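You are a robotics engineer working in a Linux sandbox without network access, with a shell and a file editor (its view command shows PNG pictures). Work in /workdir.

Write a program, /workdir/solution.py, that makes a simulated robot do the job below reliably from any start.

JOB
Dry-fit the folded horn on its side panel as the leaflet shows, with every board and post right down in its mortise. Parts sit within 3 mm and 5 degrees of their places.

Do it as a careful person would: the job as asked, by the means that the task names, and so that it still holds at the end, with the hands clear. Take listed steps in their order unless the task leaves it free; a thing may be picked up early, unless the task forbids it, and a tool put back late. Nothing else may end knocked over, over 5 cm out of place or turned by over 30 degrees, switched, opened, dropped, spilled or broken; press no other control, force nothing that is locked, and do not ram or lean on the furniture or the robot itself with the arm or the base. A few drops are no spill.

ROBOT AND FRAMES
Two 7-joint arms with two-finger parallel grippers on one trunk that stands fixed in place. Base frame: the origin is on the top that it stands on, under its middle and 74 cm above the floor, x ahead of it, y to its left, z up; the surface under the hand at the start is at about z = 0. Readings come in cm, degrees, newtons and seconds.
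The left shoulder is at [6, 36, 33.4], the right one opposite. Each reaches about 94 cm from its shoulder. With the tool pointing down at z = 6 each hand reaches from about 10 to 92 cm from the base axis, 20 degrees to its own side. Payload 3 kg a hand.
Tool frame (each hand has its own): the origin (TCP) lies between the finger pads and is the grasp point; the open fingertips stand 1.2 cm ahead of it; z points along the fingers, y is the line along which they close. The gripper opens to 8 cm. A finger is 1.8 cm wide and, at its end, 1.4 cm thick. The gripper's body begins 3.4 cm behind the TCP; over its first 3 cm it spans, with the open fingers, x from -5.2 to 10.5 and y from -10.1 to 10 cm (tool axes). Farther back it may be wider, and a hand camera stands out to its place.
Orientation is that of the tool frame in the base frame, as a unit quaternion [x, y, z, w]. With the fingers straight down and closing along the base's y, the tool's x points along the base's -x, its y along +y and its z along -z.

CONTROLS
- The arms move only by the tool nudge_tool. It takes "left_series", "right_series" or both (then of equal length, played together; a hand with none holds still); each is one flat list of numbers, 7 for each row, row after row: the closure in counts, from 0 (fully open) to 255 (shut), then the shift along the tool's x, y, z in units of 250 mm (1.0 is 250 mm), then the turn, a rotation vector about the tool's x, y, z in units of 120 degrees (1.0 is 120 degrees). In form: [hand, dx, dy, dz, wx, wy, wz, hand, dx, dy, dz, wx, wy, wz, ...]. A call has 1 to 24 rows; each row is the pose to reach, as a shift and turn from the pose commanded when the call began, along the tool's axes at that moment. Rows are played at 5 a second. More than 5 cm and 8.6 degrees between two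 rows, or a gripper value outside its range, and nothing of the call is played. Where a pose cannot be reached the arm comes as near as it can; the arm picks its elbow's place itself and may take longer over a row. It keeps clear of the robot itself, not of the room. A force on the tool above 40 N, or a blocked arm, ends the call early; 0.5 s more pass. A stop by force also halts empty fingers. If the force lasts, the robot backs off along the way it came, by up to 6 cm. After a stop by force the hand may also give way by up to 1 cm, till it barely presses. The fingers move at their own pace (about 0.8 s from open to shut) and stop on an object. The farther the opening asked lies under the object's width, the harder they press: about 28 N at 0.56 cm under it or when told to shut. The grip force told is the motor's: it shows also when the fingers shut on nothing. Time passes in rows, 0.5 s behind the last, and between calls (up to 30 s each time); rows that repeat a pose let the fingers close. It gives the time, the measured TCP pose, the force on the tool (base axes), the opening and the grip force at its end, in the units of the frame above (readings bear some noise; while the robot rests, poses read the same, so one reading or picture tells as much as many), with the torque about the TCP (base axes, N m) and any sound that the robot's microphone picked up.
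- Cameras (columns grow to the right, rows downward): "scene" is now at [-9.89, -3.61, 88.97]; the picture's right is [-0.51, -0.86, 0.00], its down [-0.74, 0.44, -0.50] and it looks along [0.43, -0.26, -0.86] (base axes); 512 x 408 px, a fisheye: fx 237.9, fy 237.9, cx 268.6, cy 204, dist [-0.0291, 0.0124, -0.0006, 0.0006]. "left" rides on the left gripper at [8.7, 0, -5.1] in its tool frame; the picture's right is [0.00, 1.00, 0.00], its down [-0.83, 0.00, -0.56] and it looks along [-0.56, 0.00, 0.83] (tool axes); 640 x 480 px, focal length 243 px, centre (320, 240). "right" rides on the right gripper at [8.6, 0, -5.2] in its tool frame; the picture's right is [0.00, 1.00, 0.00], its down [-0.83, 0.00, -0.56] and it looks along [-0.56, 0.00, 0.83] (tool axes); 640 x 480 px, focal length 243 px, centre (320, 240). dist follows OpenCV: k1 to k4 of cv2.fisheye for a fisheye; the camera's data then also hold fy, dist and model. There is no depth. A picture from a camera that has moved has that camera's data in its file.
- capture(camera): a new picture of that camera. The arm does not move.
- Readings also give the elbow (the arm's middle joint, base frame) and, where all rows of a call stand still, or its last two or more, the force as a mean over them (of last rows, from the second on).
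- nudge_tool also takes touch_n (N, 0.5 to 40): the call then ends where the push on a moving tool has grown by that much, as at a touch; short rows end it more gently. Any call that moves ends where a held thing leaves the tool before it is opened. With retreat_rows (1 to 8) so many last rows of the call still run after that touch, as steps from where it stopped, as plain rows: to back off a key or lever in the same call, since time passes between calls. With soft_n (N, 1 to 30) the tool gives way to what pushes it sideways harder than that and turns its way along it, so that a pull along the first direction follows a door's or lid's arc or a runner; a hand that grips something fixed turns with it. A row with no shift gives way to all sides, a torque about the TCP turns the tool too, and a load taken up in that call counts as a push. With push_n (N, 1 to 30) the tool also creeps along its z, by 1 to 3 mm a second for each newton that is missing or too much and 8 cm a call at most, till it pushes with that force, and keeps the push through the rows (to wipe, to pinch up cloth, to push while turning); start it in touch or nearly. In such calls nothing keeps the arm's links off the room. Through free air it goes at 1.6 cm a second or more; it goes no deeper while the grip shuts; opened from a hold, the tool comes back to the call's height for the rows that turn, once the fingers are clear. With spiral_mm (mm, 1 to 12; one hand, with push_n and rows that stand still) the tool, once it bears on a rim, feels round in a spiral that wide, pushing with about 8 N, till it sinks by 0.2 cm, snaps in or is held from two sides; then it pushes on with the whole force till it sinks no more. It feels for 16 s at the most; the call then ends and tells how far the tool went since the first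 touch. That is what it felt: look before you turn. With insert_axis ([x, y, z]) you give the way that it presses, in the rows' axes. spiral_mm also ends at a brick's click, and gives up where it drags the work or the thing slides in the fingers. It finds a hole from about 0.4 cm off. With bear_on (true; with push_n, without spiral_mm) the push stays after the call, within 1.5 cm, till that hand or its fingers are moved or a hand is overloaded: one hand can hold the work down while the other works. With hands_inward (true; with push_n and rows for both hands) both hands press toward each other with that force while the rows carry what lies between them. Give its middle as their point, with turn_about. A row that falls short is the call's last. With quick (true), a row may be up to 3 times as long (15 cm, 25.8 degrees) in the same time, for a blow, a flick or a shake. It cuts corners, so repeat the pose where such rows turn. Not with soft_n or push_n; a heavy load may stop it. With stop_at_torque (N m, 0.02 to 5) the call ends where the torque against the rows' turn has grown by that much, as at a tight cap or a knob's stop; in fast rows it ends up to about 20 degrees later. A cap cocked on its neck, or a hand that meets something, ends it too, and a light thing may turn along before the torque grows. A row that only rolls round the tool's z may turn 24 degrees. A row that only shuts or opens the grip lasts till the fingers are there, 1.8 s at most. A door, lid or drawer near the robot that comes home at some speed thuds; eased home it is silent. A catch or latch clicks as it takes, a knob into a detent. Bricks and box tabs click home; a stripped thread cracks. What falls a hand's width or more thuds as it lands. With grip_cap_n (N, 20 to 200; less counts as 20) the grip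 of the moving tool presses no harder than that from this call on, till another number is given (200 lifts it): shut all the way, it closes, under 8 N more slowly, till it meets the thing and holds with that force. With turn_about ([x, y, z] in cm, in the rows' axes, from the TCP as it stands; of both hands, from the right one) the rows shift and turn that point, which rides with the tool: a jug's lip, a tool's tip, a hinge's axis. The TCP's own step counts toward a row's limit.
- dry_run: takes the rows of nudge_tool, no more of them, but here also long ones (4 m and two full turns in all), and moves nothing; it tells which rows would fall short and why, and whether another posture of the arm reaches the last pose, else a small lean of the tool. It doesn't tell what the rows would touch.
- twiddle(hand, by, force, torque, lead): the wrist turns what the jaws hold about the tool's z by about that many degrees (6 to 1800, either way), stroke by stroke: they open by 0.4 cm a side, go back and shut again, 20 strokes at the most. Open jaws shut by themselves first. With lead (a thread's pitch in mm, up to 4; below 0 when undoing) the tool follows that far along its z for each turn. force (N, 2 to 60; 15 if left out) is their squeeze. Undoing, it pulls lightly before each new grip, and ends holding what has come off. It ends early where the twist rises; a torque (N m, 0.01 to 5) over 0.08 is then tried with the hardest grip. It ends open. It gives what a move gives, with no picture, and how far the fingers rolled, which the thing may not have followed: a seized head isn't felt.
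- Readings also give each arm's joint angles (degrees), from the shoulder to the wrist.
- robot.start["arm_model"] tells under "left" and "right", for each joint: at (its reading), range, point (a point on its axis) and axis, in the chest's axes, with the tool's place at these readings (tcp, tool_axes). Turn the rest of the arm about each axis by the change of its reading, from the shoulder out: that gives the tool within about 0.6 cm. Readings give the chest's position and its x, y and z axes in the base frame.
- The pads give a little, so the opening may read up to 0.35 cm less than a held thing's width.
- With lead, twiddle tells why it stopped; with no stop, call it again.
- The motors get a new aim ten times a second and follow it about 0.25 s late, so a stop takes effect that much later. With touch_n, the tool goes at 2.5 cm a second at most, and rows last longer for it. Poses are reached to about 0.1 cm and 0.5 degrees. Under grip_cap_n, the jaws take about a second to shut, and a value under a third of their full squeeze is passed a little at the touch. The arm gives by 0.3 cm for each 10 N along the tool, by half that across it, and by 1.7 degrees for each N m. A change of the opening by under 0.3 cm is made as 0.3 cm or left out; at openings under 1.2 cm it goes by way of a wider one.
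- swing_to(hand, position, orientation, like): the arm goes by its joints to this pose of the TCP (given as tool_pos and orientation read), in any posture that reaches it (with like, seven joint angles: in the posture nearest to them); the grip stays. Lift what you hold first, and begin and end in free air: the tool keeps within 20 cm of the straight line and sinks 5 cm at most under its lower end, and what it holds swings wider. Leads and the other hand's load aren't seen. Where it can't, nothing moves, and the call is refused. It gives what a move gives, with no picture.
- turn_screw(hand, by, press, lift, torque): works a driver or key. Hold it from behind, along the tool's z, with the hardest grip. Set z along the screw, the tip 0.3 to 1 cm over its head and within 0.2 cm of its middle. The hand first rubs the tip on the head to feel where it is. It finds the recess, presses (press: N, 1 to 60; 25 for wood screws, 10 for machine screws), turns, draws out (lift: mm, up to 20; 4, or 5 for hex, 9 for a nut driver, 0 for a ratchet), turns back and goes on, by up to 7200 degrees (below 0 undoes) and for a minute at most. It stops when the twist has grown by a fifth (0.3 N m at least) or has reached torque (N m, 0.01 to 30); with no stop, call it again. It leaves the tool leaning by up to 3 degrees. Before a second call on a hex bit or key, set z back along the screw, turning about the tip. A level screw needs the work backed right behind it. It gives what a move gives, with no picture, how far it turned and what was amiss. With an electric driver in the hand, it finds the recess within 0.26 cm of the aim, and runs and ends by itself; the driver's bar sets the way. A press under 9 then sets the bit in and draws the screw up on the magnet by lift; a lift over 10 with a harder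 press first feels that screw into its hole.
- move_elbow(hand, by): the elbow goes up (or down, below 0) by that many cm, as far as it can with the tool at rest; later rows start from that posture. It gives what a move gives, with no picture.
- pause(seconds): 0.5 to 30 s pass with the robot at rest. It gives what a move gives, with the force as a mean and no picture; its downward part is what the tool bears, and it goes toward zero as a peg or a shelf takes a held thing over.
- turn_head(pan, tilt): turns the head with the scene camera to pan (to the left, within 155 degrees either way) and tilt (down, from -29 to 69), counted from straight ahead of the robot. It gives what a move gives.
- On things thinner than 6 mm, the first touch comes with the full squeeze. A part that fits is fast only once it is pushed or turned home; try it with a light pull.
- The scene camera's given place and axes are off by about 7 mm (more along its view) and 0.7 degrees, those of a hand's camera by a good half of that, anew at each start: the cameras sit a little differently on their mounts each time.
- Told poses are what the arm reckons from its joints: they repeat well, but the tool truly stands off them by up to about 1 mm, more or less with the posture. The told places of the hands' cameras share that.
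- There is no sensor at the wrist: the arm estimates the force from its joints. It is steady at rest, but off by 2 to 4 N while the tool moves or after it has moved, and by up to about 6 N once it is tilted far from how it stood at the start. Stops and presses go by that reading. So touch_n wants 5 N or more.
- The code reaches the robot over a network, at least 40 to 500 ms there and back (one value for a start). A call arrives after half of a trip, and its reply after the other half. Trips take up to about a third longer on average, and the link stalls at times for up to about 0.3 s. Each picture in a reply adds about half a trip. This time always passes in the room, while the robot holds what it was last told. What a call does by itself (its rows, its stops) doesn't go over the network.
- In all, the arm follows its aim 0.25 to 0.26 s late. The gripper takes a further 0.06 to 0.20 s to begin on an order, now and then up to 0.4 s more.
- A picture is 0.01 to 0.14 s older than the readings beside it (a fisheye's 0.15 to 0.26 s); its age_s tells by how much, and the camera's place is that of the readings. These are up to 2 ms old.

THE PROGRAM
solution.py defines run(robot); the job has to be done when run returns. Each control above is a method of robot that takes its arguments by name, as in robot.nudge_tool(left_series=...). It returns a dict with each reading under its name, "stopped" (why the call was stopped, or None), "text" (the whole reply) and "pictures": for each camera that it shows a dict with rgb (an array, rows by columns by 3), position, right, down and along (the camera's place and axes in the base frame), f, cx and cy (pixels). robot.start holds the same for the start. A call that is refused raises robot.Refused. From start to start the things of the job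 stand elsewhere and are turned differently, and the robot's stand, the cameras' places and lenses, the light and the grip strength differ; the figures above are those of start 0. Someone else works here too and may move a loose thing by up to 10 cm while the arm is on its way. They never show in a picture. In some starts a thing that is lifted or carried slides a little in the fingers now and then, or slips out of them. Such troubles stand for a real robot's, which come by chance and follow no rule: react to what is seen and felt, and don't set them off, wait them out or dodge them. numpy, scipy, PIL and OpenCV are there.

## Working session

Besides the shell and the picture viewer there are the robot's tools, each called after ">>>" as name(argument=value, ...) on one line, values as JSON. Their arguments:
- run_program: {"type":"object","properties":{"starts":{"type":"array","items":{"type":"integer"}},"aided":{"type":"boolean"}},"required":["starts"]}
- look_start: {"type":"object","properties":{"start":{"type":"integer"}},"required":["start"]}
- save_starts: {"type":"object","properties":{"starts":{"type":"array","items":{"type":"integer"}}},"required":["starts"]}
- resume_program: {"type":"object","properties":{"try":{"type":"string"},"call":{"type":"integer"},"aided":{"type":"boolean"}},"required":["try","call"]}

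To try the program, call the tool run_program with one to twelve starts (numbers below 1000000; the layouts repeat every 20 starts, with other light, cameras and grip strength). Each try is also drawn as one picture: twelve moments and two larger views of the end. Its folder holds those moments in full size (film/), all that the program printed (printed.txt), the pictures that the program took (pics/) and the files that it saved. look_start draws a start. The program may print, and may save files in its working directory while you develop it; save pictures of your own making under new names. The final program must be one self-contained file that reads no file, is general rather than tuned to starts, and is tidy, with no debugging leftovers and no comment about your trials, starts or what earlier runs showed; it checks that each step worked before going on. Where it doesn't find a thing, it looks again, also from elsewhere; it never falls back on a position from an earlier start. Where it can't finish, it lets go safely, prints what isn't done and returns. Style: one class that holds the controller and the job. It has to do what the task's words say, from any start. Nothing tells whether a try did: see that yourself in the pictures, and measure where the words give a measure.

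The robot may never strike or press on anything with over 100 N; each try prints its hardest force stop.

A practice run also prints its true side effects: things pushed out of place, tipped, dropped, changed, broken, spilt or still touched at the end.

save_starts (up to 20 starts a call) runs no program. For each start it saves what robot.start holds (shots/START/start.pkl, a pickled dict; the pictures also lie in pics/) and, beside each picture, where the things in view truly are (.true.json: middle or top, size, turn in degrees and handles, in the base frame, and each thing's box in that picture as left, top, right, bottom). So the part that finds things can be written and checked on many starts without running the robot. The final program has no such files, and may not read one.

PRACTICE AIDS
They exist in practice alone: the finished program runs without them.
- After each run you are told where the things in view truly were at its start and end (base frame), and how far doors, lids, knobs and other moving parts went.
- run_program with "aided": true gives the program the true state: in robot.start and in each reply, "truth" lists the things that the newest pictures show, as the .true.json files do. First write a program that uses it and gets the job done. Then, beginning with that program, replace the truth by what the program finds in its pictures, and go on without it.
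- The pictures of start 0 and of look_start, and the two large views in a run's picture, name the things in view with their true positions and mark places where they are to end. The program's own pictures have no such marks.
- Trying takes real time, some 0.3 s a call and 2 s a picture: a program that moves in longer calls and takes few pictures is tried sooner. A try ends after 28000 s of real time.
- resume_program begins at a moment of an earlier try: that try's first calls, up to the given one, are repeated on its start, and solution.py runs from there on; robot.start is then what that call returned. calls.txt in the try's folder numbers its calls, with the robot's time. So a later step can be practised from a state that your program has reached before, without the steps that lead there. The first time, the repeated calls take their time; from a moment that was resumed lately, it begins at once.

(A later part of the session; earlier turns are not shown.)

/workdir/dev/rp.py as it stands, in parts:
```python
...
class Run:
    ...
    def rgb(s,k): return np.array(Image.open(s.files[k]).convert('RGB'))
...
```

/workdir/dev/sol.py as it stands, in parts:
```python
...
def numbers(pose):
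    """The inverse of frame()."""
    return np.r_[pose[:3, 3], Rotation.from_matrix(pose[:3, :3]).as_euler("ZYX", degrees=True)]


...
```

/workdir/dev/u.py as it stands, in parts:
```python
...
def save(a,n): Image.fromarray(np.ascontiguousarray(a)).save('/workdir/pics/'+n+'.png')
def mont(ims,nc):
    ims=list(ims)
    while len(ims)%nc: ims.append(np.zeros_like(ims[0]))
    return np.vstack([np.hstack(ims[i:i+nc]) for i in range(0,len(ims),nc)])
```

```bash
cd /workdir; sed -n 700,980p dev/sol.py; cat dev/wrap.py dev/build.sh dev/rp.py dev/u.py
```

```text
        """The tool in a part's frame: `offset` from the middle toward the camera's side, which `tilt` raises."""
        return frame(z=HEIGHT - depth, yaw=turn) @ frame(-offset, pitch=tilt) @ DOWN

    @staticmethod
    def corners(name):
        half = max(LENGTHS[name] / 2, POST_RADIUS)
        return np.array([(x, 0, z) for x in np.linspace(-half, half, 5) for z in (0, HEIGHT)])

    @staticmethod
    def girth(name):
        return 2 * POST_RADIUS if name == "post" else THICKNESS

    def touches(self, points, name, pose, margin):
        """Whether any of the points comes within the margin of a part at this pose."""
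        local = apply(inv(pose), points)
        if name == "post":
            local[:, 0], local[:, 1] = norm(local[:, :2], axis=1) * 0.72, 0
        return any(((local > low) & (local < high)).all(1).any() for low, high in self.solids(name, margin))

    def room_to_open(self, part, pose, grasp):
        """The widest opening with which the gripper takes or leaves a part at this pose without touching anything."""
        others = [(other.name, other.pose) for other in self.parts
                  if other is not part and norm(other.pose[:2, 3] - pose[:2, 3]) < 25]
        body = apply(pose @ grasp, UNDERSIDE)
        body = body[body[:, 2] < pose[2, 3] + HEIGHT + 0.7]
        if len(body) and any(self.touches(body, *item, 0.3) for item in [(part.name, pose)] + others):
            return None
        for gap in FINGER_GAPS:
            opening = self.girth(part.name) + 2 * gap
            fingers = apply(pose @ grasp, FINGERS + np.sign(FINGERS) * (0, opening / 2, 0))
            if not any(self.touches(fingers, *item, 0.06) for item in others):
                return opening
        return None

    def plans(self, part, source, target):
        """Ways to carry a part from source to target (panel frame), the most comfortable first."""
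        name, ends = part.name, (source, target)
        if name == "post":
            turns, flips, offsets = range(0, 360, 30), range(0, 360, 30), (0,)
        else:
            turns, flips = (0, 180), (0,) if name == "baffle" and target[2, 3] > RACK_FLOOR + 0.15 else (0, 180)
            offsets = [s for s in np.arange(-4, 4.1, 0.5) if abs(s) <= LENGTHS[name] / 2 - SHOULDER + 0.25]

        @functools.cache
        def strain(hand, end, turn, offset, tilt):
            tool = self.panel[hand] @ ends[end] @ self.grasp_pose(turn, offset, tilt)
            radius = self.polar(hand, tool[:3, 3])[0]
            if not 27.5 - 0.25 * tilt < radius < 81:
                return np.inf
            return abs(self.wrist_roll(hand, tool)) / 150 + max(0, radius - 72) / 4

        @functools.cache
        def within_reach(hand, end, *how):
            tool = self.panel[hand] @ ends[end] @ self.grasp_pose(*how, 2.2)
            return self.reachable(hand, tool) and self.reachable(hand, at_height(tool, CARRY_HEIGHT))

        @functools.cache
        def opening(end, *how):
            return self.room_to_open(part, ends[end], self.grasp_pose(*how))

        options = []
        for hand, turn, flip, offset, tilt in itertools.product(HANDS, turns, flips, offsets, (0, 10, 15, 20, 25)):
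            ways = (0, turn, offset, tilt), (1, (turn + flip) % 360, offset, tilt)
            swing = abs((numbers(inv(source) @ target)[3] + flip + 180) % 360 - 180)
            cost = (sum(strain(hand, *way) for way in ways) + tilt / 6 + abs(offset) * (0.4 + LENGTHS[name] / 25)
                    + swing / 60 + 0.5 * self.parked[hand])
            if cost < np.inf:
                options += [(cost + 4 * (GRIP_DEPTHS[0] - depth), hand, flip, depth, ways) for depth in GRIP_DEPTHS]
        for cost, hand, flip, depth, ways in sorted(options):
            if not all(within_reach(hand, *way) and opening(*way, depth) for way in ways):
                continue
            grasp, seat = self.grasp_pose(*ways[0][1:], depth), target @ frame(yaw=flip)
            load = apply(inv(grasp), self.corners(name))
            path = self.route(hand, *(at_height(self.panel[hand] @ pose @ grasp, CARRY_HEIGHT) for pose in (source, seat)), load)
            swept = np.vstack([apply(pose, load)[:, :2] for pose in path])
            if (all(norm(swept - arm.shoulder, axis=1).min() > 12 for arm in self.arms.values())
                    and all(self.reachable(hand, pose) for pose in path[::4])):
                yield SimpleNamespace(hand=hand, grasp=grasp, turn=ways[0][1], depth=depth, seat=seat, cost=cost,
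                                      openings=[opening(*way, depth) for way in ways],
                                      how=(ways[0][1], flip, *ways[0][2:], depth))

    def itinerary(self, name, target):
        """The part to take for this step, and the moves that get it to its mortise."""
        waiting = [part for part in self.parts if part.name == name and not part.seated]
        twins = [self.seat_pose(place) for other, place, _ in STEPS[self.step + 1:] if other == name]
        choices = []
        for part in waiting:
            plan = next(self.plans(part, part.pose, target), None)
            if plan:
                rest = [next(self.plans(twin, twin.pose, seat), None)
                        for twin, seat in zip([twin for twin in waiting if twin is not part], twins)]
                choices.append((plan.cost + sum(other.cost if other else 20 for other in rest), part, [plan]))
        for part, slot in itertools.product([] if choices else waiting, self.free_slots):
            if (slot.name == "post") == (name == "post") and LENGTHS[slot.name] >= LENGTHS[name]:
                for first in itertools.islice(self.plans(part, part.pose, slot.pose), 4):
                    second = next(self.plans(part, first.seat, target), None)
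                    if second:
                        choices.append((first.cost + second.cost, part, [first, second]))
        if not choices:
            raise Unfinished(f"neither arm can take the {name} to its mortise")
        return min(choices, key=lambda choice: choice[0])[1:]

    @staticmethod
    def seat_pose(place):
        return frame(place[0], place[1], -TENON, place[2])

    # ---------------------------------------------------------------- handling

    def take(self, part, plan):
        """Close the fingers on a standing part."""
        hand = plan.hand
        self.engage(hand)
        self.opening[hand] = self.girth(part.name) + 2 * FINGER_GAPS[0]
        part.pose = at_height(self.inspect(part, hand, plan.turn), part.pose[2, 3])
        tool = self.panel[hand] @ part.pose @ plan.grasp
        above = raised(tool, plan.depth + 4.0)
        clear = (self.move(hand, [at_height(above, CARRY_HEIGHT), above, raised(above, -2.0)])
                 and self.move(hand, [raised(tool, plan.depth)], step=0.5, touch_n=10))
        if clear:
            self.grip(hand, plan.openings[0])
            clear = self.move(hand, [tool], step=0.5, touch_n=12)
        if clear:
            self.grip(hand, 0.0)
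        if not clear or abs(self.width(hand) - self.girth(part.name)) > 0.25:
            self.withdraw(hand, plan.openings[0])
            raise Astray(part)
        view = self.look(hand)
        felt = inv(view.tool) @ self.panel[hand] @ part.pose
        seen, _ = self.in_hand(part.name, view, felt, (0.05, 0.1, 0.1, 0.5, 0.3))
        _, across, _, yaw = numbers(inv(felt) @ seen)[:4]
        self.load = SimpleNamespace(part=part, hand=hand, seen=seen, pose=felt @ frame(0, across, 0, yaw * (part.name != "post")))

    def check_load(self):
        """See that the part is still in the fingers, and follow it where it has slid or swung."""
        load = self.load
        if self.width(load.hand) < self.girth(load.part.name) / 2:
            self.load = None
            raise Astray(load.part)
        seen, share = self.in_hand(load.part.name, self.look(load.hand), load.seen, (0.04, 0.03, 2.0, 0.2, 3.0), np.arange(-3.6, 1.0, 0.15))
        pinch = frame(*inv(load.seen)[:3, 3])
        _, _, drop, _, pitch, _ = numbers(inv(pinch) @ inv(load.seen) @ seen @ pinch)
        change = pinch @ frame(z=drop * (abs(drop) > 0.12), pitch=pitch * (abs(pitch) > 1.0)) @ inv(pinch)
        if share > 0.25:
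            load.pose, load.seen = load.pose @ change, load.seen @ change
        return pitch

    def bring(self, seat, side):
        """Carry the part over everything else, and down till its foot is just above the seat's rim."""
        load = self.load
        hand, outline = load.hand, apply(load.pose, self.corners(load.part.name))
        aside = frame(*self.panel[hand][:3, :2] @ side)
        start, goal = self.aim[hand], aside @ seat @ inv(load.pose)
        height = self.panel[hand][2, 3] + HEIGHT - TENON + SLIDE_ROOM + (goal[2, 3] - seat[2, 3])
        over_start, over_goal = at_height(start, height), at_height(goal, height)
        self.move(hand, [raised(start, 1.2)], step=0.6, rest=0)
        rows = (self.rows(self.aim[hand], [over_start], 4.8) + [over_start]
                + self.rows(over_start, self.route(hand, over_start, over_goal, outline), 4.8, 8.3) + [over_goal]
                + self.rows(over_goal, [raised(goal, TENON + 3.0)], 4.8))
        arrived = self.play(hand, rows + rows[-1:])
        for _ in range(3):
            self.check_load()
            if not arrived:
                raise Unfinished(f"the way of the {load.part.name} is blocked")
            tool = seat @ inv(load.pose)
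            if self.move(hand, [raised(aside @ tool, TENON + 0.9), raised(tool, TENON + 0.4)], step=0.5, touch_n=12):
                break

    def insert(self, seat):
        """Feel the tenon into its slot and press it home; returns how high its foot came to stand, or None."""
        load = self.load
        hand, way = load.hand, 1
        self.check_load()
        for along, across in TRIALS:
            aim = seat @ frame(way * along, across)
            self.move(hand, [raised(aim @ inv(load.pose), TENON + 0.3)], step=0.3, rest=2)
            lag = 0.7 * numbers(inv(aim) @ self.tool(hand) @ load.pose)
            tool = aim @ frame(-lag[0], -lag[1], 0, -lag[3]) @ inv(load.pose)
            self.move(hand, [raised(tool, TENON + 0.15)])
            self.move(hand, [raised(tool, -0.45)], step=0.15, rest=3, touch_n=22)
            pitch = self.check_load()
            height = (inv(seat) @ self.tool(hand) @ load.pose)[2, 3]
            self.note("insert", way * along, across, numbers(inv(seat) @ self.tool(hand) @ load.pose), self.reading[hand + "_wrist_force"])
            if height < 0.17:
                return height
            if (along, across) == TRIALS[0] and pitch < 0:
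                way = -1
            self.move(hand, [raised(self.tool(hand), TENON + 0.5)], step=0.3)
        return None

    def withdraw(self, hand, opening):
        """Open the fingers where they are and lift them clear."""
        self.move(hand, [self.tool(hand)])
        self.grip(hand, opening)
        self.load = None
        self.move(hand, [raised(self.aim[hand], 4.5)], step=0.6, rest=0)
        self.move(hand, [at_height(self.aim[hand], max(CARRY_HEIGHT, self.aim[hand][2, 3]))], rest=0)

    def transfer(self, part, plan, side):
        """Move a part from where it stands into the plan's slot; one that won't go in is put back."""
        hand = plan.hand
        self.note("plan", part.name, hand, plan.how)
        self.take(part, plan)
        self.bring(self.panel[hand] @ plan.seat, side)
        height = self.insert(self.panel[hand] @ plan.seat)
        if height is None:
            self.bring(self.panel[hand] @ part.pose, (0.0, 0.0))
            self.insert(self.panel[hand] @ part.pose)
            self.withdraw(hand, plan.openings[0])
            raise Astray(part)
        self.withdraw(hand, plan.openings[1])
        if part.pose[2, 3] == RACK_FLOOR:
            self.free_slots.append(SimpleNamespace(name=part.name, pose=part.pose))
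        part.pose = raised(plan.seat, min(height, 0.0))
        error = numbers(inv(part.pose) @ self.inspect(part, hand, plan.turn))
        if np.abs(error[:3]).max() > 0.45:
            raise Astray(part)

    def find_again(self, part):
        """Look for a part that has gone astray, first under the hand that had it, then all over the kit."""
        self.parts = [other for other in self.parts if other is not part]
        hand = HANDS[self.parked[HANDS[0]]]
        x, y, _ = apply(inv(self.panel[hand]), self.aim[hand][:3, 3])
        self.move(hand, [at_height(self.aim[hand], max(CARRY_HEIGHT, self.aim[hand][2, 3]))], step=1.0, touch_n=12)
        self.survey(hand, x, y, STATIONS[0])
        self.find_missing()

    def find_missing(self):
        for stations, hand in itertools.product(STATIONS[::-1], HANDS):
            if self.missing():
                self.survey_rack(hand, stations)
            if self.missing():
                self.survey(hand, 0.0, 0.0, stations)
        if self.missing():
            raise Unfinished("not found standing: " + ", ".join(self.missing()))

    def do_step(self, name, place, side):
        for _ in range(4):
            try:
                for part in self.parts:
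                    if part.name == name == "baffle" and not part.faced:
                        self.face_baffle(part)
                part, plans = self.itinerary(name, self.seat_pose(place))
                for plan in plans:
                    self.transfer(part, plan, side if plan is plans[-1] else (0.0, 0.0))
                part.seated = True
                return
            except Astray as astray:
                self.note("ASTRAY", astray.args[0].name)
                self.find_again(*astray.args)
        raise Unfinished(f"the {name} did not go into its mortise")

    def let_go(self):
        """Set down whatever is still held, and take both hands away."""
        if self.load:
            hand = self.load.hand
            self.move(hand, [at_height(self.aim[hand], 4.0)], step=0.5, touch_n=8)
            self.withdraw(hand, self.girth(self.load.part.name) + 2 * FINGER_GAPS[-1])
        for hand in HANDS:
            self.park(hand)

    def run(self):
        try:
            rough = self.find_panel()
            for hand in HANDS[::-1] if self.parked[HANDS[0]] else HANDS:
                self.calibrate(hand, rough)
                self.survey_rack(hand, STATIONS[0])
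            self.find_missing()
            for self.step, (name, place, side) in enumerate(STEPS):
                self.do_step(name, place, side)
            print("All boards and posts are down in their mortises.")
        except (Unfinished, self.robot.Refused) as trouble:
            print(f"Stopped: {trouble}. Not fitted: {', '.join(step[0] for step in STEPS[self.step:])}.")
        self.let_go()


def run(robot):
    HornFitter(robot).run()


import pickle, sys
np.set_printoptions(suppress=True, precision=2, linewidth=200)
TRUE = {"spine board": "spine", "deflector board": "deflector", "baffle board": "baffle", "beech brace post": "post"}


class Practice(HornFitter):
    def __init__(self, robot):
        self.log, self.count, self.lines = [], 0, []
        super().__init__(robot)

    def note(self, *items):
        line = f"[{self.reading['t']:.0f}s #{self.count}] " + " ".join(str(round(float(i), 2) if isinstance(i, (float, np.floating)) else i) for i in items)
        self.lines.append(line.replace("np.float64", ""))

    def play(self, hand, rows, **options):
        t = self.reading["t"]
        done = super().play(hand, rows, **options)
        if sys._getframe(1).f_code.co_name == "bring":
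            self.note("carry", len(rows), "rows", self.reading["t"] - t, "s")
        if not done:
            self.note("STOP", hand, sys._getframe(2).f_code.co_name, (self.reading["stopped"] or [l for l in self.reading["text"].split("\n") if "reach" in l][0])[:150])
        if "heard" in self.reading["text"]:
            self.note("SOUND", [l for l in self.reading["text"].split("\n") if "heard" in l])
        return done

    def look(self, hand):
        reply = self.robot.capture(camera=hand)
        picture = reply["pictures"][hand]
        truth = reply.get("truth", [])
        self.count += 1
        self.log.append(dict(hand=hand, picture={k: v for k, v in picture.items() if k != "rgb"}, width=self.width(hand), truth=truth,
                             mount=self.mount[hand], panel=self.panel.get(hand), step=self.step, by=sys._getframe(1).f_code.co_name,
                             parts=[(p.name, p.pose, p.seated) for p in self.parts], aim=self.aim[hand], tool=self.tool(hand),
                             load=self.load and (self.load.part.name, self.load.pose, self.load.seen)))
        if self.load and truth:
            want = self.tool(hand) @ self.load.pose @ frame(z=HEIGHT / 2)
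            near = [t for t in truth if TRUE.get(t["name"], t["name"]) == self.load.part.name]
            if near:
                t = min(near, key=lambda t: norm(t["centre"] - want[:3, 3]))
                self.note("   truth", apply(inv(want), t["centre"]), t["tilt"])
        return self.view_of(hand, picture)

    def check_load(self):
        before = self.load.pose
        pitch = super().check_load()
        change = numbers(inv(before) @ self.load.pose)
        if np.abs(change).max() > 0.01:
            self.note("SLID" if abs(change[2]) > 0.4 else "moved", self.load.part.name, change)
        return pitch


def run(robot):
    job = Practice(robot)
    try:
        job.run()
    except Exception:
        import traceback
        print(traceback.format_exc()[-900:])
    finally:
        open("notes.txt", "w").write("\n".join(job.lines))
        for line in [l for l in job.lines if any(k in l for k in ("SLID", "ASTRAY", "left the tool", "reach"))][:6]:
            print(line[:120])
        pickle.dump(dict(log=job.log, start={k: v for k, v in robot.start.items() if k != "pictures"}, mount=job.mount, panel=job.panel,
                         parts=job.parts, slots=job.free_slots), open("log.pkl", "wb"))
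cd /workdir; python3 - <<'PY'
s=open('dev/sol.py').read()
s=s[:s.index('\n\ndef run(robot):')]
open('solution.py','w').write(s+open('dev/wrap.py').read())
PY
python3 -c "import solution"
import pickle,glob,os,numpy as np,cv2
from PIL import Image
from sol import *
from u import save,mont
np.set_printoptions(suppress=True,precision=3,linewidth=200)
class Run:
    def __init__(s,name,cls=None):
        s.dir='/workdir/runs/'+name; d=pickle.load(open(s.dir+'/log.pkl','rb')); s.d=d; s.log=[None]+d['log']
        s.files=[None]+sorted((f for f in glob.glob(s.dir+'/pics/*.png') if not os.path.basename(f).startswith('000')),key=lambda f:int(os.path.basename(f).split('_')[0]))
        st=dict(d['start']); st['pictures']=pickle.load(open('/workdir/shots/0/start.pkl','rb'))['pictures']
        class R: start=st
        class J(cls or HornFitter):
            def note(self,*a):
                if s.verbose: print(*a)
        s.verbose=True
        s.j=J(R); s.j.mount=dict(d['mount']); s.j.panel=dict(d['panel'])
    def rgb(s,k): return np.array(Image.open(s.files[k]).convert('RGB'))
    def view(s,k):
        e=s.log[k]; j=s.j; j.reading=dict(j.reading); j.reading[e['hand']+'_width']=e['width']; j.reading[e['hand']+'_tool_pos']=e['tool'][:3,3]; j.reading[e['hand']+'_orientation']=Rotation.from_matrix(e['tool'][:3,:3]).as_quat()
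        j.parts=[SimpleNamespace(name=n,pose=p,seated=a) for n,p,a in e['parts']]; j.step=e['step']
        return j.view_of(e['hand'],dict(e['picture'],rgb=s.rgb(k)))
import pickle,numpy as np,cv2
from PIL import Image
def load(run,name):
    return pickle.load(open(f'/workdir/runs/{run}/{name}.pkl','rb'))
def proj(c,P):
    d=np.asarray(P,float)-c['position']
    z=d@c['along']
    return np.stack([c['cx']+c['f']*(d@c['right'])/z,c['cy']+c['f']*(d@c['down'])/z],-1)
def plane(c,o,eu,ev,nu,nv,res):
    u,v=np.meshgrid(np.arange(nu)*res,np.arange(nv)*res)
    P=np.array(o,float)+u[...,None]*np.array(eu,float)+v[...,None]*np.array(ev,float)
    q=proj(c,P).astype(np.float32)
    return cv2.remap(c['rgb'],q[...,0],q[...,1],cv2.INTER_CUBIC)
def save(a,n): Image.fromarray(np.ascontiguousarray(a)).save('/workdir/pics/'+n+'.png')
def mont(ims,nc):
    ims=list(ims)
    while len(ims)%nc: ims.append(np.zeros_like(ims[0]))
    return np.vstack([np.hstack(ims[i:i+nc]) for i in range(0,len(ims),nc)])
```

```bash
cd /workdir; ls runs; for r in 011_start15 011_start2; do echo == $r; tail -22 runs/$r/notes.txt | cut -c1-170; done; ls runs/011_start15; cat runs/011_start15/printed.txt | tail -30 | cut -c1-400
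```

```text
002_start1
003_start0
004_start0
005_start0
006_start0
007_start0
007_start2
008_start11
008_start15
008_start16
008_start2
008_start3
008_start4
008_start5
008_start7
009_start15
010_start11
010_start3
010_start4
010_start7
011_start15
011_start2
011_start23
011_start24
011_start27
011_start31
== 011_start15
[77s #17] found long divider [-0.14 26.27 -0.93 -0.04  0.    0.  ] 0.87
[77s #17] found deflector [-5.16 22.66 -0.87 -0.12  0.    0.  ] 0.84
[77s #17] found post [ 6.84 22.63 -0.88  0.    0.    0.  ] 0.79
[77s #17] plan spine left (0, 180, (-0.5), 0, 2.7)
[81s #18] inspect spine left [-0.01  0.    0.03  0.1   0.    0.  ] 0.84
[91s #19] in hand [-0.    0.09 -0.05  0.03 -0.79] 0.49
[98s #19] carry 19 rows 4.7 s
[98s #20]    truth [-0.18 -0.19 -0.26] 0
[98s #20] in hand [-0.    0.    0.08 -0.48  0.83] 0.74
[101s #21]    truth [-0.17 -0.09 -0.24] 0
[101s #21] in hand [ 0.   -0.    0.09 -0.5   0.72] 0.85
[107s #22]    truth [-0.18 -0.11 -0.12] 0
[107s #22] in hand [-0.   -0.    0.14 -0.41  0.93] 0.84
[107s #22] moved spine [ 0.    0.    0.14 -0.    0.    0.  ]
[107s #22] insert 0 0 [0.   0.09 0.1  0.18 0.03 0.03] [-0.1, 0.9, 7.9]
[117s #23] inspect spine left [ 0.07 -0.    0.02 -0.23  0.    0.  ] 0.91
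[117s #23] plan long divider left (0, 0, (0.0), 0, 2.7)
[121s #24] inspect long divider left [0.04 0.01 0.03 0.28 0.   0.  ] 0.97
[132s #25] in hand [-0.08  0.06  0.08 -0.43  0.08] 0.83
[135s #25] carry 13 rows 1.5 s
[135s #25] STOP left transfer stopped in row 4 (left hand): the held thing left the tool; the commanded pose is now the measured one
[135s #25] ASTRAY long divider
== 011_start2
[372s #65]    truth [ 0.12  0.03 -0.03] 0
[372s #65] in hand [ 0.    0.   -0.03 -0.   -0.16] 0.83
[372s #65] insert 0 0 [-0.06 -0.04 -0.13 -0.11 -0.    0.23] [-2.4, -0.4, 8.2]
[379s #66] inspect baffle right [-0.06 -0.05  0.05  0.05  0.    0.  ] 0.89
[379s #66] plan baffle left (180, 0, (-2.5), 0, 2.7)
[389s #67] inspect baffle left [ 0.09 -0.01  0.13  0.04  0.    0.  ] 0.91
[397s #68] in hand [ 0.    0.1   0.11 -0.24 -0.18] 0.91
[403s #68] carry 19 rows 4.5 s
[403s #69]    truth [ 0.09 -0.03  0.13] 0
[403s #69] in hand [ 0.   -0.01 -0.01 -0.05  0.05] 0.81
[405s #70]    truth [ 0.02 -0.02  0.1 ] 0
[405s #70] in hand [-0.   -0.01  0.01 -0.04  0.17] 0.82
[411s #71]    truth [ 0.03 -0.07  0.13] 0
[411s #71] in hand [-0.   -0.02  0.02 -0.01  0.03] 0.88
[411s #71] insert 0 0 [-0.07 -0.01 -0.05  0.18  0.16 -0.  ] [0.0, 1.3, 9.9]
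[418s #72] inspect baffle left [-0.06  0.02  0.1   0.06  0.    0.  ] 0.92
[418s #72] plan end board right (0, 0, (-0.5), 10, 1.9)
[430s #73] inspect end board right [0.01 0.01 0.03 0.02 0.   0.  ] 0.97
[437s #74] in hand [-0.03  0.03  0.03  0.08  0.29] 0.94
[439s #74] carry 20 rows 1.1 s
[439s #74] STOP right transfer stopped in row 4 (right hand): the held thing left the tool; the commanded pose is now the measured one
[439s #74] ASTRAY end board
calls.txt
film
film.png
log.pkl
notes.txt
pics
printed.txt
solution.py
Stopped: not found standing: long divider. Not fitted: long divider, medium divider, short divider, deflector, post, post, baffle, end board, end board.
[135s #25] STOP left transfer stopped in row 4 (left hand): the held thing left the tool; the commanded pose is now the 
[135s #25] ASTRAY long divider
```

View /workdir/start0/pics/000_scene.png

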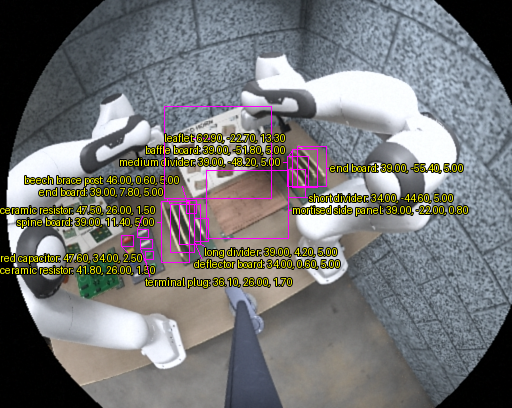

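```bash
cd /workdir; grep -n -A14 "plan post" runs/011_start24/notes.txt | cut -c1-150 | head -50; grep -A12 "plan post" runs/011_start27/notes.txt | cut -c1-150 | head -40
```

```text
83:[300s #59] plan post right (60, 0, 0, 0, 2.7)
84-[303s #60] inspect post right [ 0.06 -0.02  0.01 -0.    0.    0.  ] 0.91
85-[312s #61] in hand [ 0.02 -0.03  0.06  0.02  0.13] 0.78
86-[317s #61] carry 15 rows 3.6 s
87-[317s #62]    truth [0.08 0.05 0.08] 0
88-[317s #62] in hand [ 0.01  0.01  0.   -0.   -0.04] 0.59
89-[320s #63]    truth [0.08 0.05 0.03] 0
90-[320s #63] in hand [-0.01  0.01 -0.   -0.    0.65] 0.38
91-[326s #64]    truth [0.01 0.03 0.08] 0
92-[326s #64] in hand [-0.    0.02  0.    0.    0.56] 0.28
93-[326s #64] insert 0 0 [ 0.03  0.02 -0.    0.06  0.06  0.1 ] [-3.1, -1.5, 13.7]
94-[334s #65] inspect post right [ 0.09  0.06 -0.04  0.    0.    0.  ] 0.82
95:[334s #65] plan post left (300, 0, 0, 0, 2.7)
96-[344s #66] inspect post left [-0.01  0.05  0.01  0.    0.    0.  ] 0.92
97-[354s #67] in hand [0.09 0.04 0.08 0.01 0.03] 0.82
98-[359s #67] carry 16 rows 3.9 s
99-[359s #68]    truth [ 0.06 -0.01  0.05] 0
100-[359s #68] in hand [ 0.01 -0.01 -0.   -0.    0.02] 0.89
101-[362s #69]    truth [ 0.06 -0.03  0.07] 0
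102-[362s #69] in hand [ 0.04 -0.08 -0.03 -0.    0.12] 0.57
103-[368s #70]    truth [0.07 0.07 0.07] 2
104-[368s #70] in hand [ 0.   -0.03  0.87 -0.    0.95] 0.51
105-[368s #70] SLID post [ 0.    0.    0.87 -0.    0.    0.  ]
106-[368s #70] insert 0 0 [ 0.06 -0.15  0.89  0.    0.    0.  ] [-2.2, 5.2, 16.3]
107-[376s #71]    truth [ 0.04  0.12 -0.66] 6
108-[376s #71] in hand [ 0.02 -0.03  0.51 -0.    1.48] 0.44
109-[376s #71] SLID post [-0.12 -0.    0.51 -0.    1.48  0.  ]
[236s #47] plan post right (60, 0, 0, 0, 2.7)
[238s #48] inspect post right [-0.    0.03  0.01 -0.    0.    0.  ] 0.9
[247s #49] in hand [0.02 0.03 0.03 0.   0.07] 0.76
[252s #49] carry 15 rows 3.6 s
[252s #50]    truth [ 0.05  0.09 -0.01] 0
[252s #50] in hand [ 0.02  0.03 -0.01  0.   -0.03] 0.73
[255s #51]    truth [ 0.09  0.03 -0.02] 0
[255s #51] in hand [ 0.    0.02 -0.01  0.    0.25] 0.41
[260s #52]    truth [0.09 0.01 0.06] 0
[260s #52] in hand [ 0.    0.03 -0.01  0.    0.73] 0.34
[260s #52] insert 0 0 [ 0.07  0.03  0.01  0.1   0.   -0.  ] [-3.2, -2.1, 19.5]
[268s #53] inspect post right [ 0.11 -0.02 -0.04  0.    0.    0.  ] 0.83
[268s #53] plan post left (300, 0, 0, 0, 2.7)
[278s #54] inspect post left [-0.02  0.04  0.02  0.    0.    0.  ] 0.87
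[287s #55] in hand [-0.14 -0.06  0.13  0.09 -0.8 ] 0.55
[294s #55] carry 16 rows 4.5 s
[294s #56]    truth [-0.1  -0.07  0.06] 1
[294s #56] in hand [-0.02 -0.03  0.01 -0.    0.2 ] 0.72
[296s #57]    truth [-0.2  -0.07  0.14] 1
[296s #57] in hand [ 0.   -0.07 -0.01 -0.    0.2 ] 0.64
[302s #58]    truth [-0.12 -0.1   0.13] 1
[302s #58] in hand [ 0.01 -0.1  -0.01 -0.    0.21] 0.5
[302s #58] insert 0 0 [ 0.13 -0.03  0.41 -0.16 -0.37  0.18] [2.2, 4.6, 13.3]
[310s #59]    truth [-0.15 -0.12  0.15] 1
[310s #59] in hand [ 0.02 -0.09  1.19 -0.    0.17] 0.64
```

```bash
cd /workdir/dev; cat > /tmp/v1.py <<'E'
from rp import *
ims=[]
for run,ks in (('011_start24',(67,68,69,70)),('011_start27',(55,57,58,59)),('010_start3',(49,50,51,53))):
    r=Run(run)
    for k in ks:
        im=r.rgb(k)[140:480,220:420][::-1,::-1]
        ims.append(cv2.resize(im,None,fx=1.3,fy=1.3,interpolation=cv2.INTER_CUBIC))
save(mont(ims,6),'a')
E
PYTHONPATH=. python3 /tmp/v1.py
```

```text
Traceback (most recent call last):
  File "/tmp/v1.py", line 1, in <module>
    from rp import *
  File "/workdir/dev/rp.py", line 1, in <module>
    import pickle,glob,os,numpy as np,cv2
ModuleNotFoundError: No module named 'cv2'
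```

View /workdir/pics/a.png

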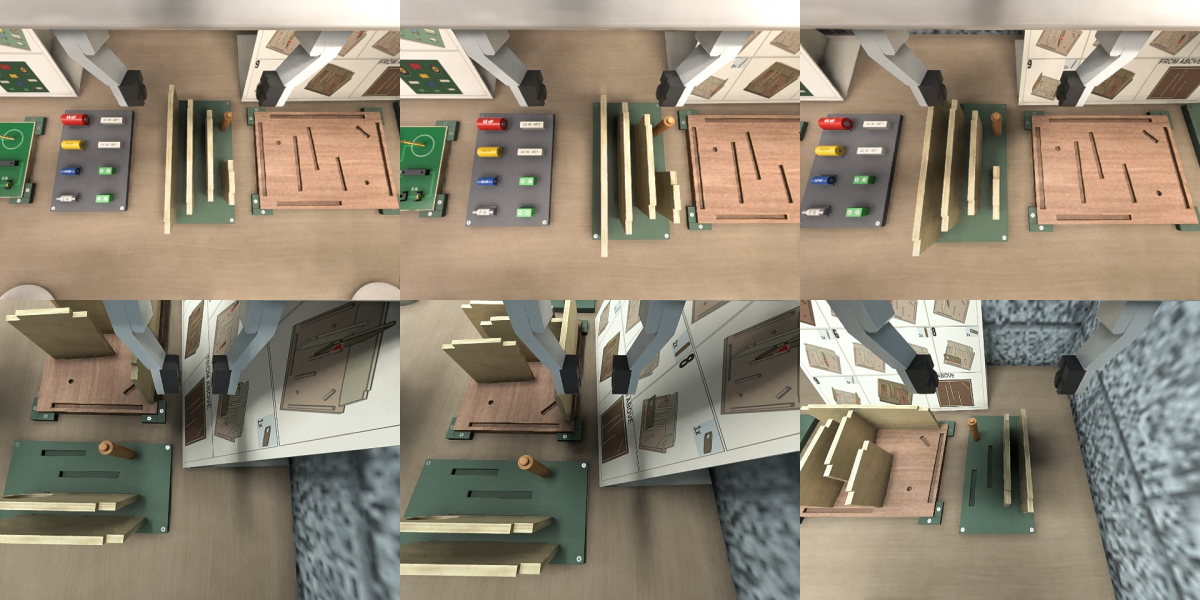

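```bash
cd /workdir/dev; echo $PYTHONPATH; cp /tmp/v1.py v1.py; python3 v1.py
```

```text
(no output)
```

View /workdir/pics/a.png

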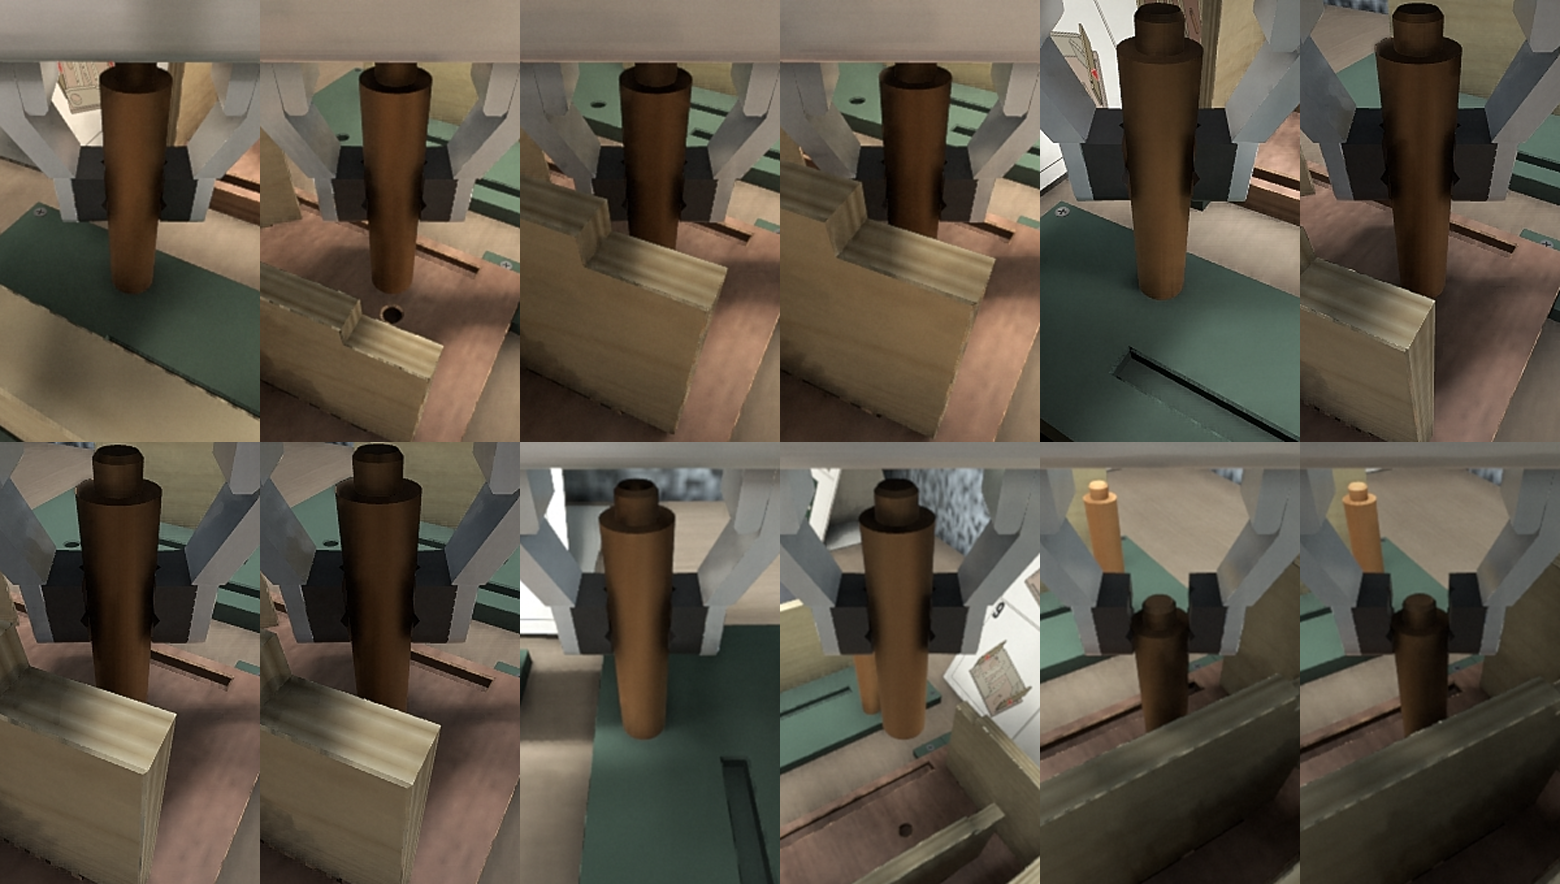

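```bash
cd /workdir/dev; cat > v1.py <<'E'
from rp import *
ims=[]
for run,ks in (('011_start15',(26,27,28)),('011_start2',(75,76,77))):
    r=Run(run)
    for k in ks:
        ims.append(r.rgb(k)[::-1,::-1])
    print([ (t['name'],t['centre'],t['tilt']) for t in r.log[ks[0]]['truth'] if t.get('tilt',0)>3], numbers(r.j.panel['left']))
    print(r.log[ks[0]]['truth'][1])
save(mont(ims,3),'a')
E
python3 v1.py
```

```text
[('long divider', [29.0, 8.8, 2.6], 90), ('end board', [29.0, 12.4, 1.7], 90), ('yellow capacitor', [31.8, 34.0, 2.2], 4)] [ 29.066 -22.098   1.71   -0.45    0.      0.   ]
{'name': 'long divider', 'centre': [29.0, 8.8, 2.6], 'size': [16.4, 0.9, 8.7], 'yaw': -1.0, 'tilt': 90, 'foot_top_z': [2.1, 3.0]}
[('end board', [28.9, -46.1, 1.7], 90), ('yellow capacitor', [31.9, 39.0, 2.2], 4)] [ 28.956 -17.024   1.462  -0.141   0.      0.   ]
{'name': 'long divider', 'centre': [27.9, -11.1, 5.3], 'size': [16.4, 0.9, 8.7], 'yaw': 0.0, 'tilt': 0, 'foot_top_z': [0.9, 9.6]}
```

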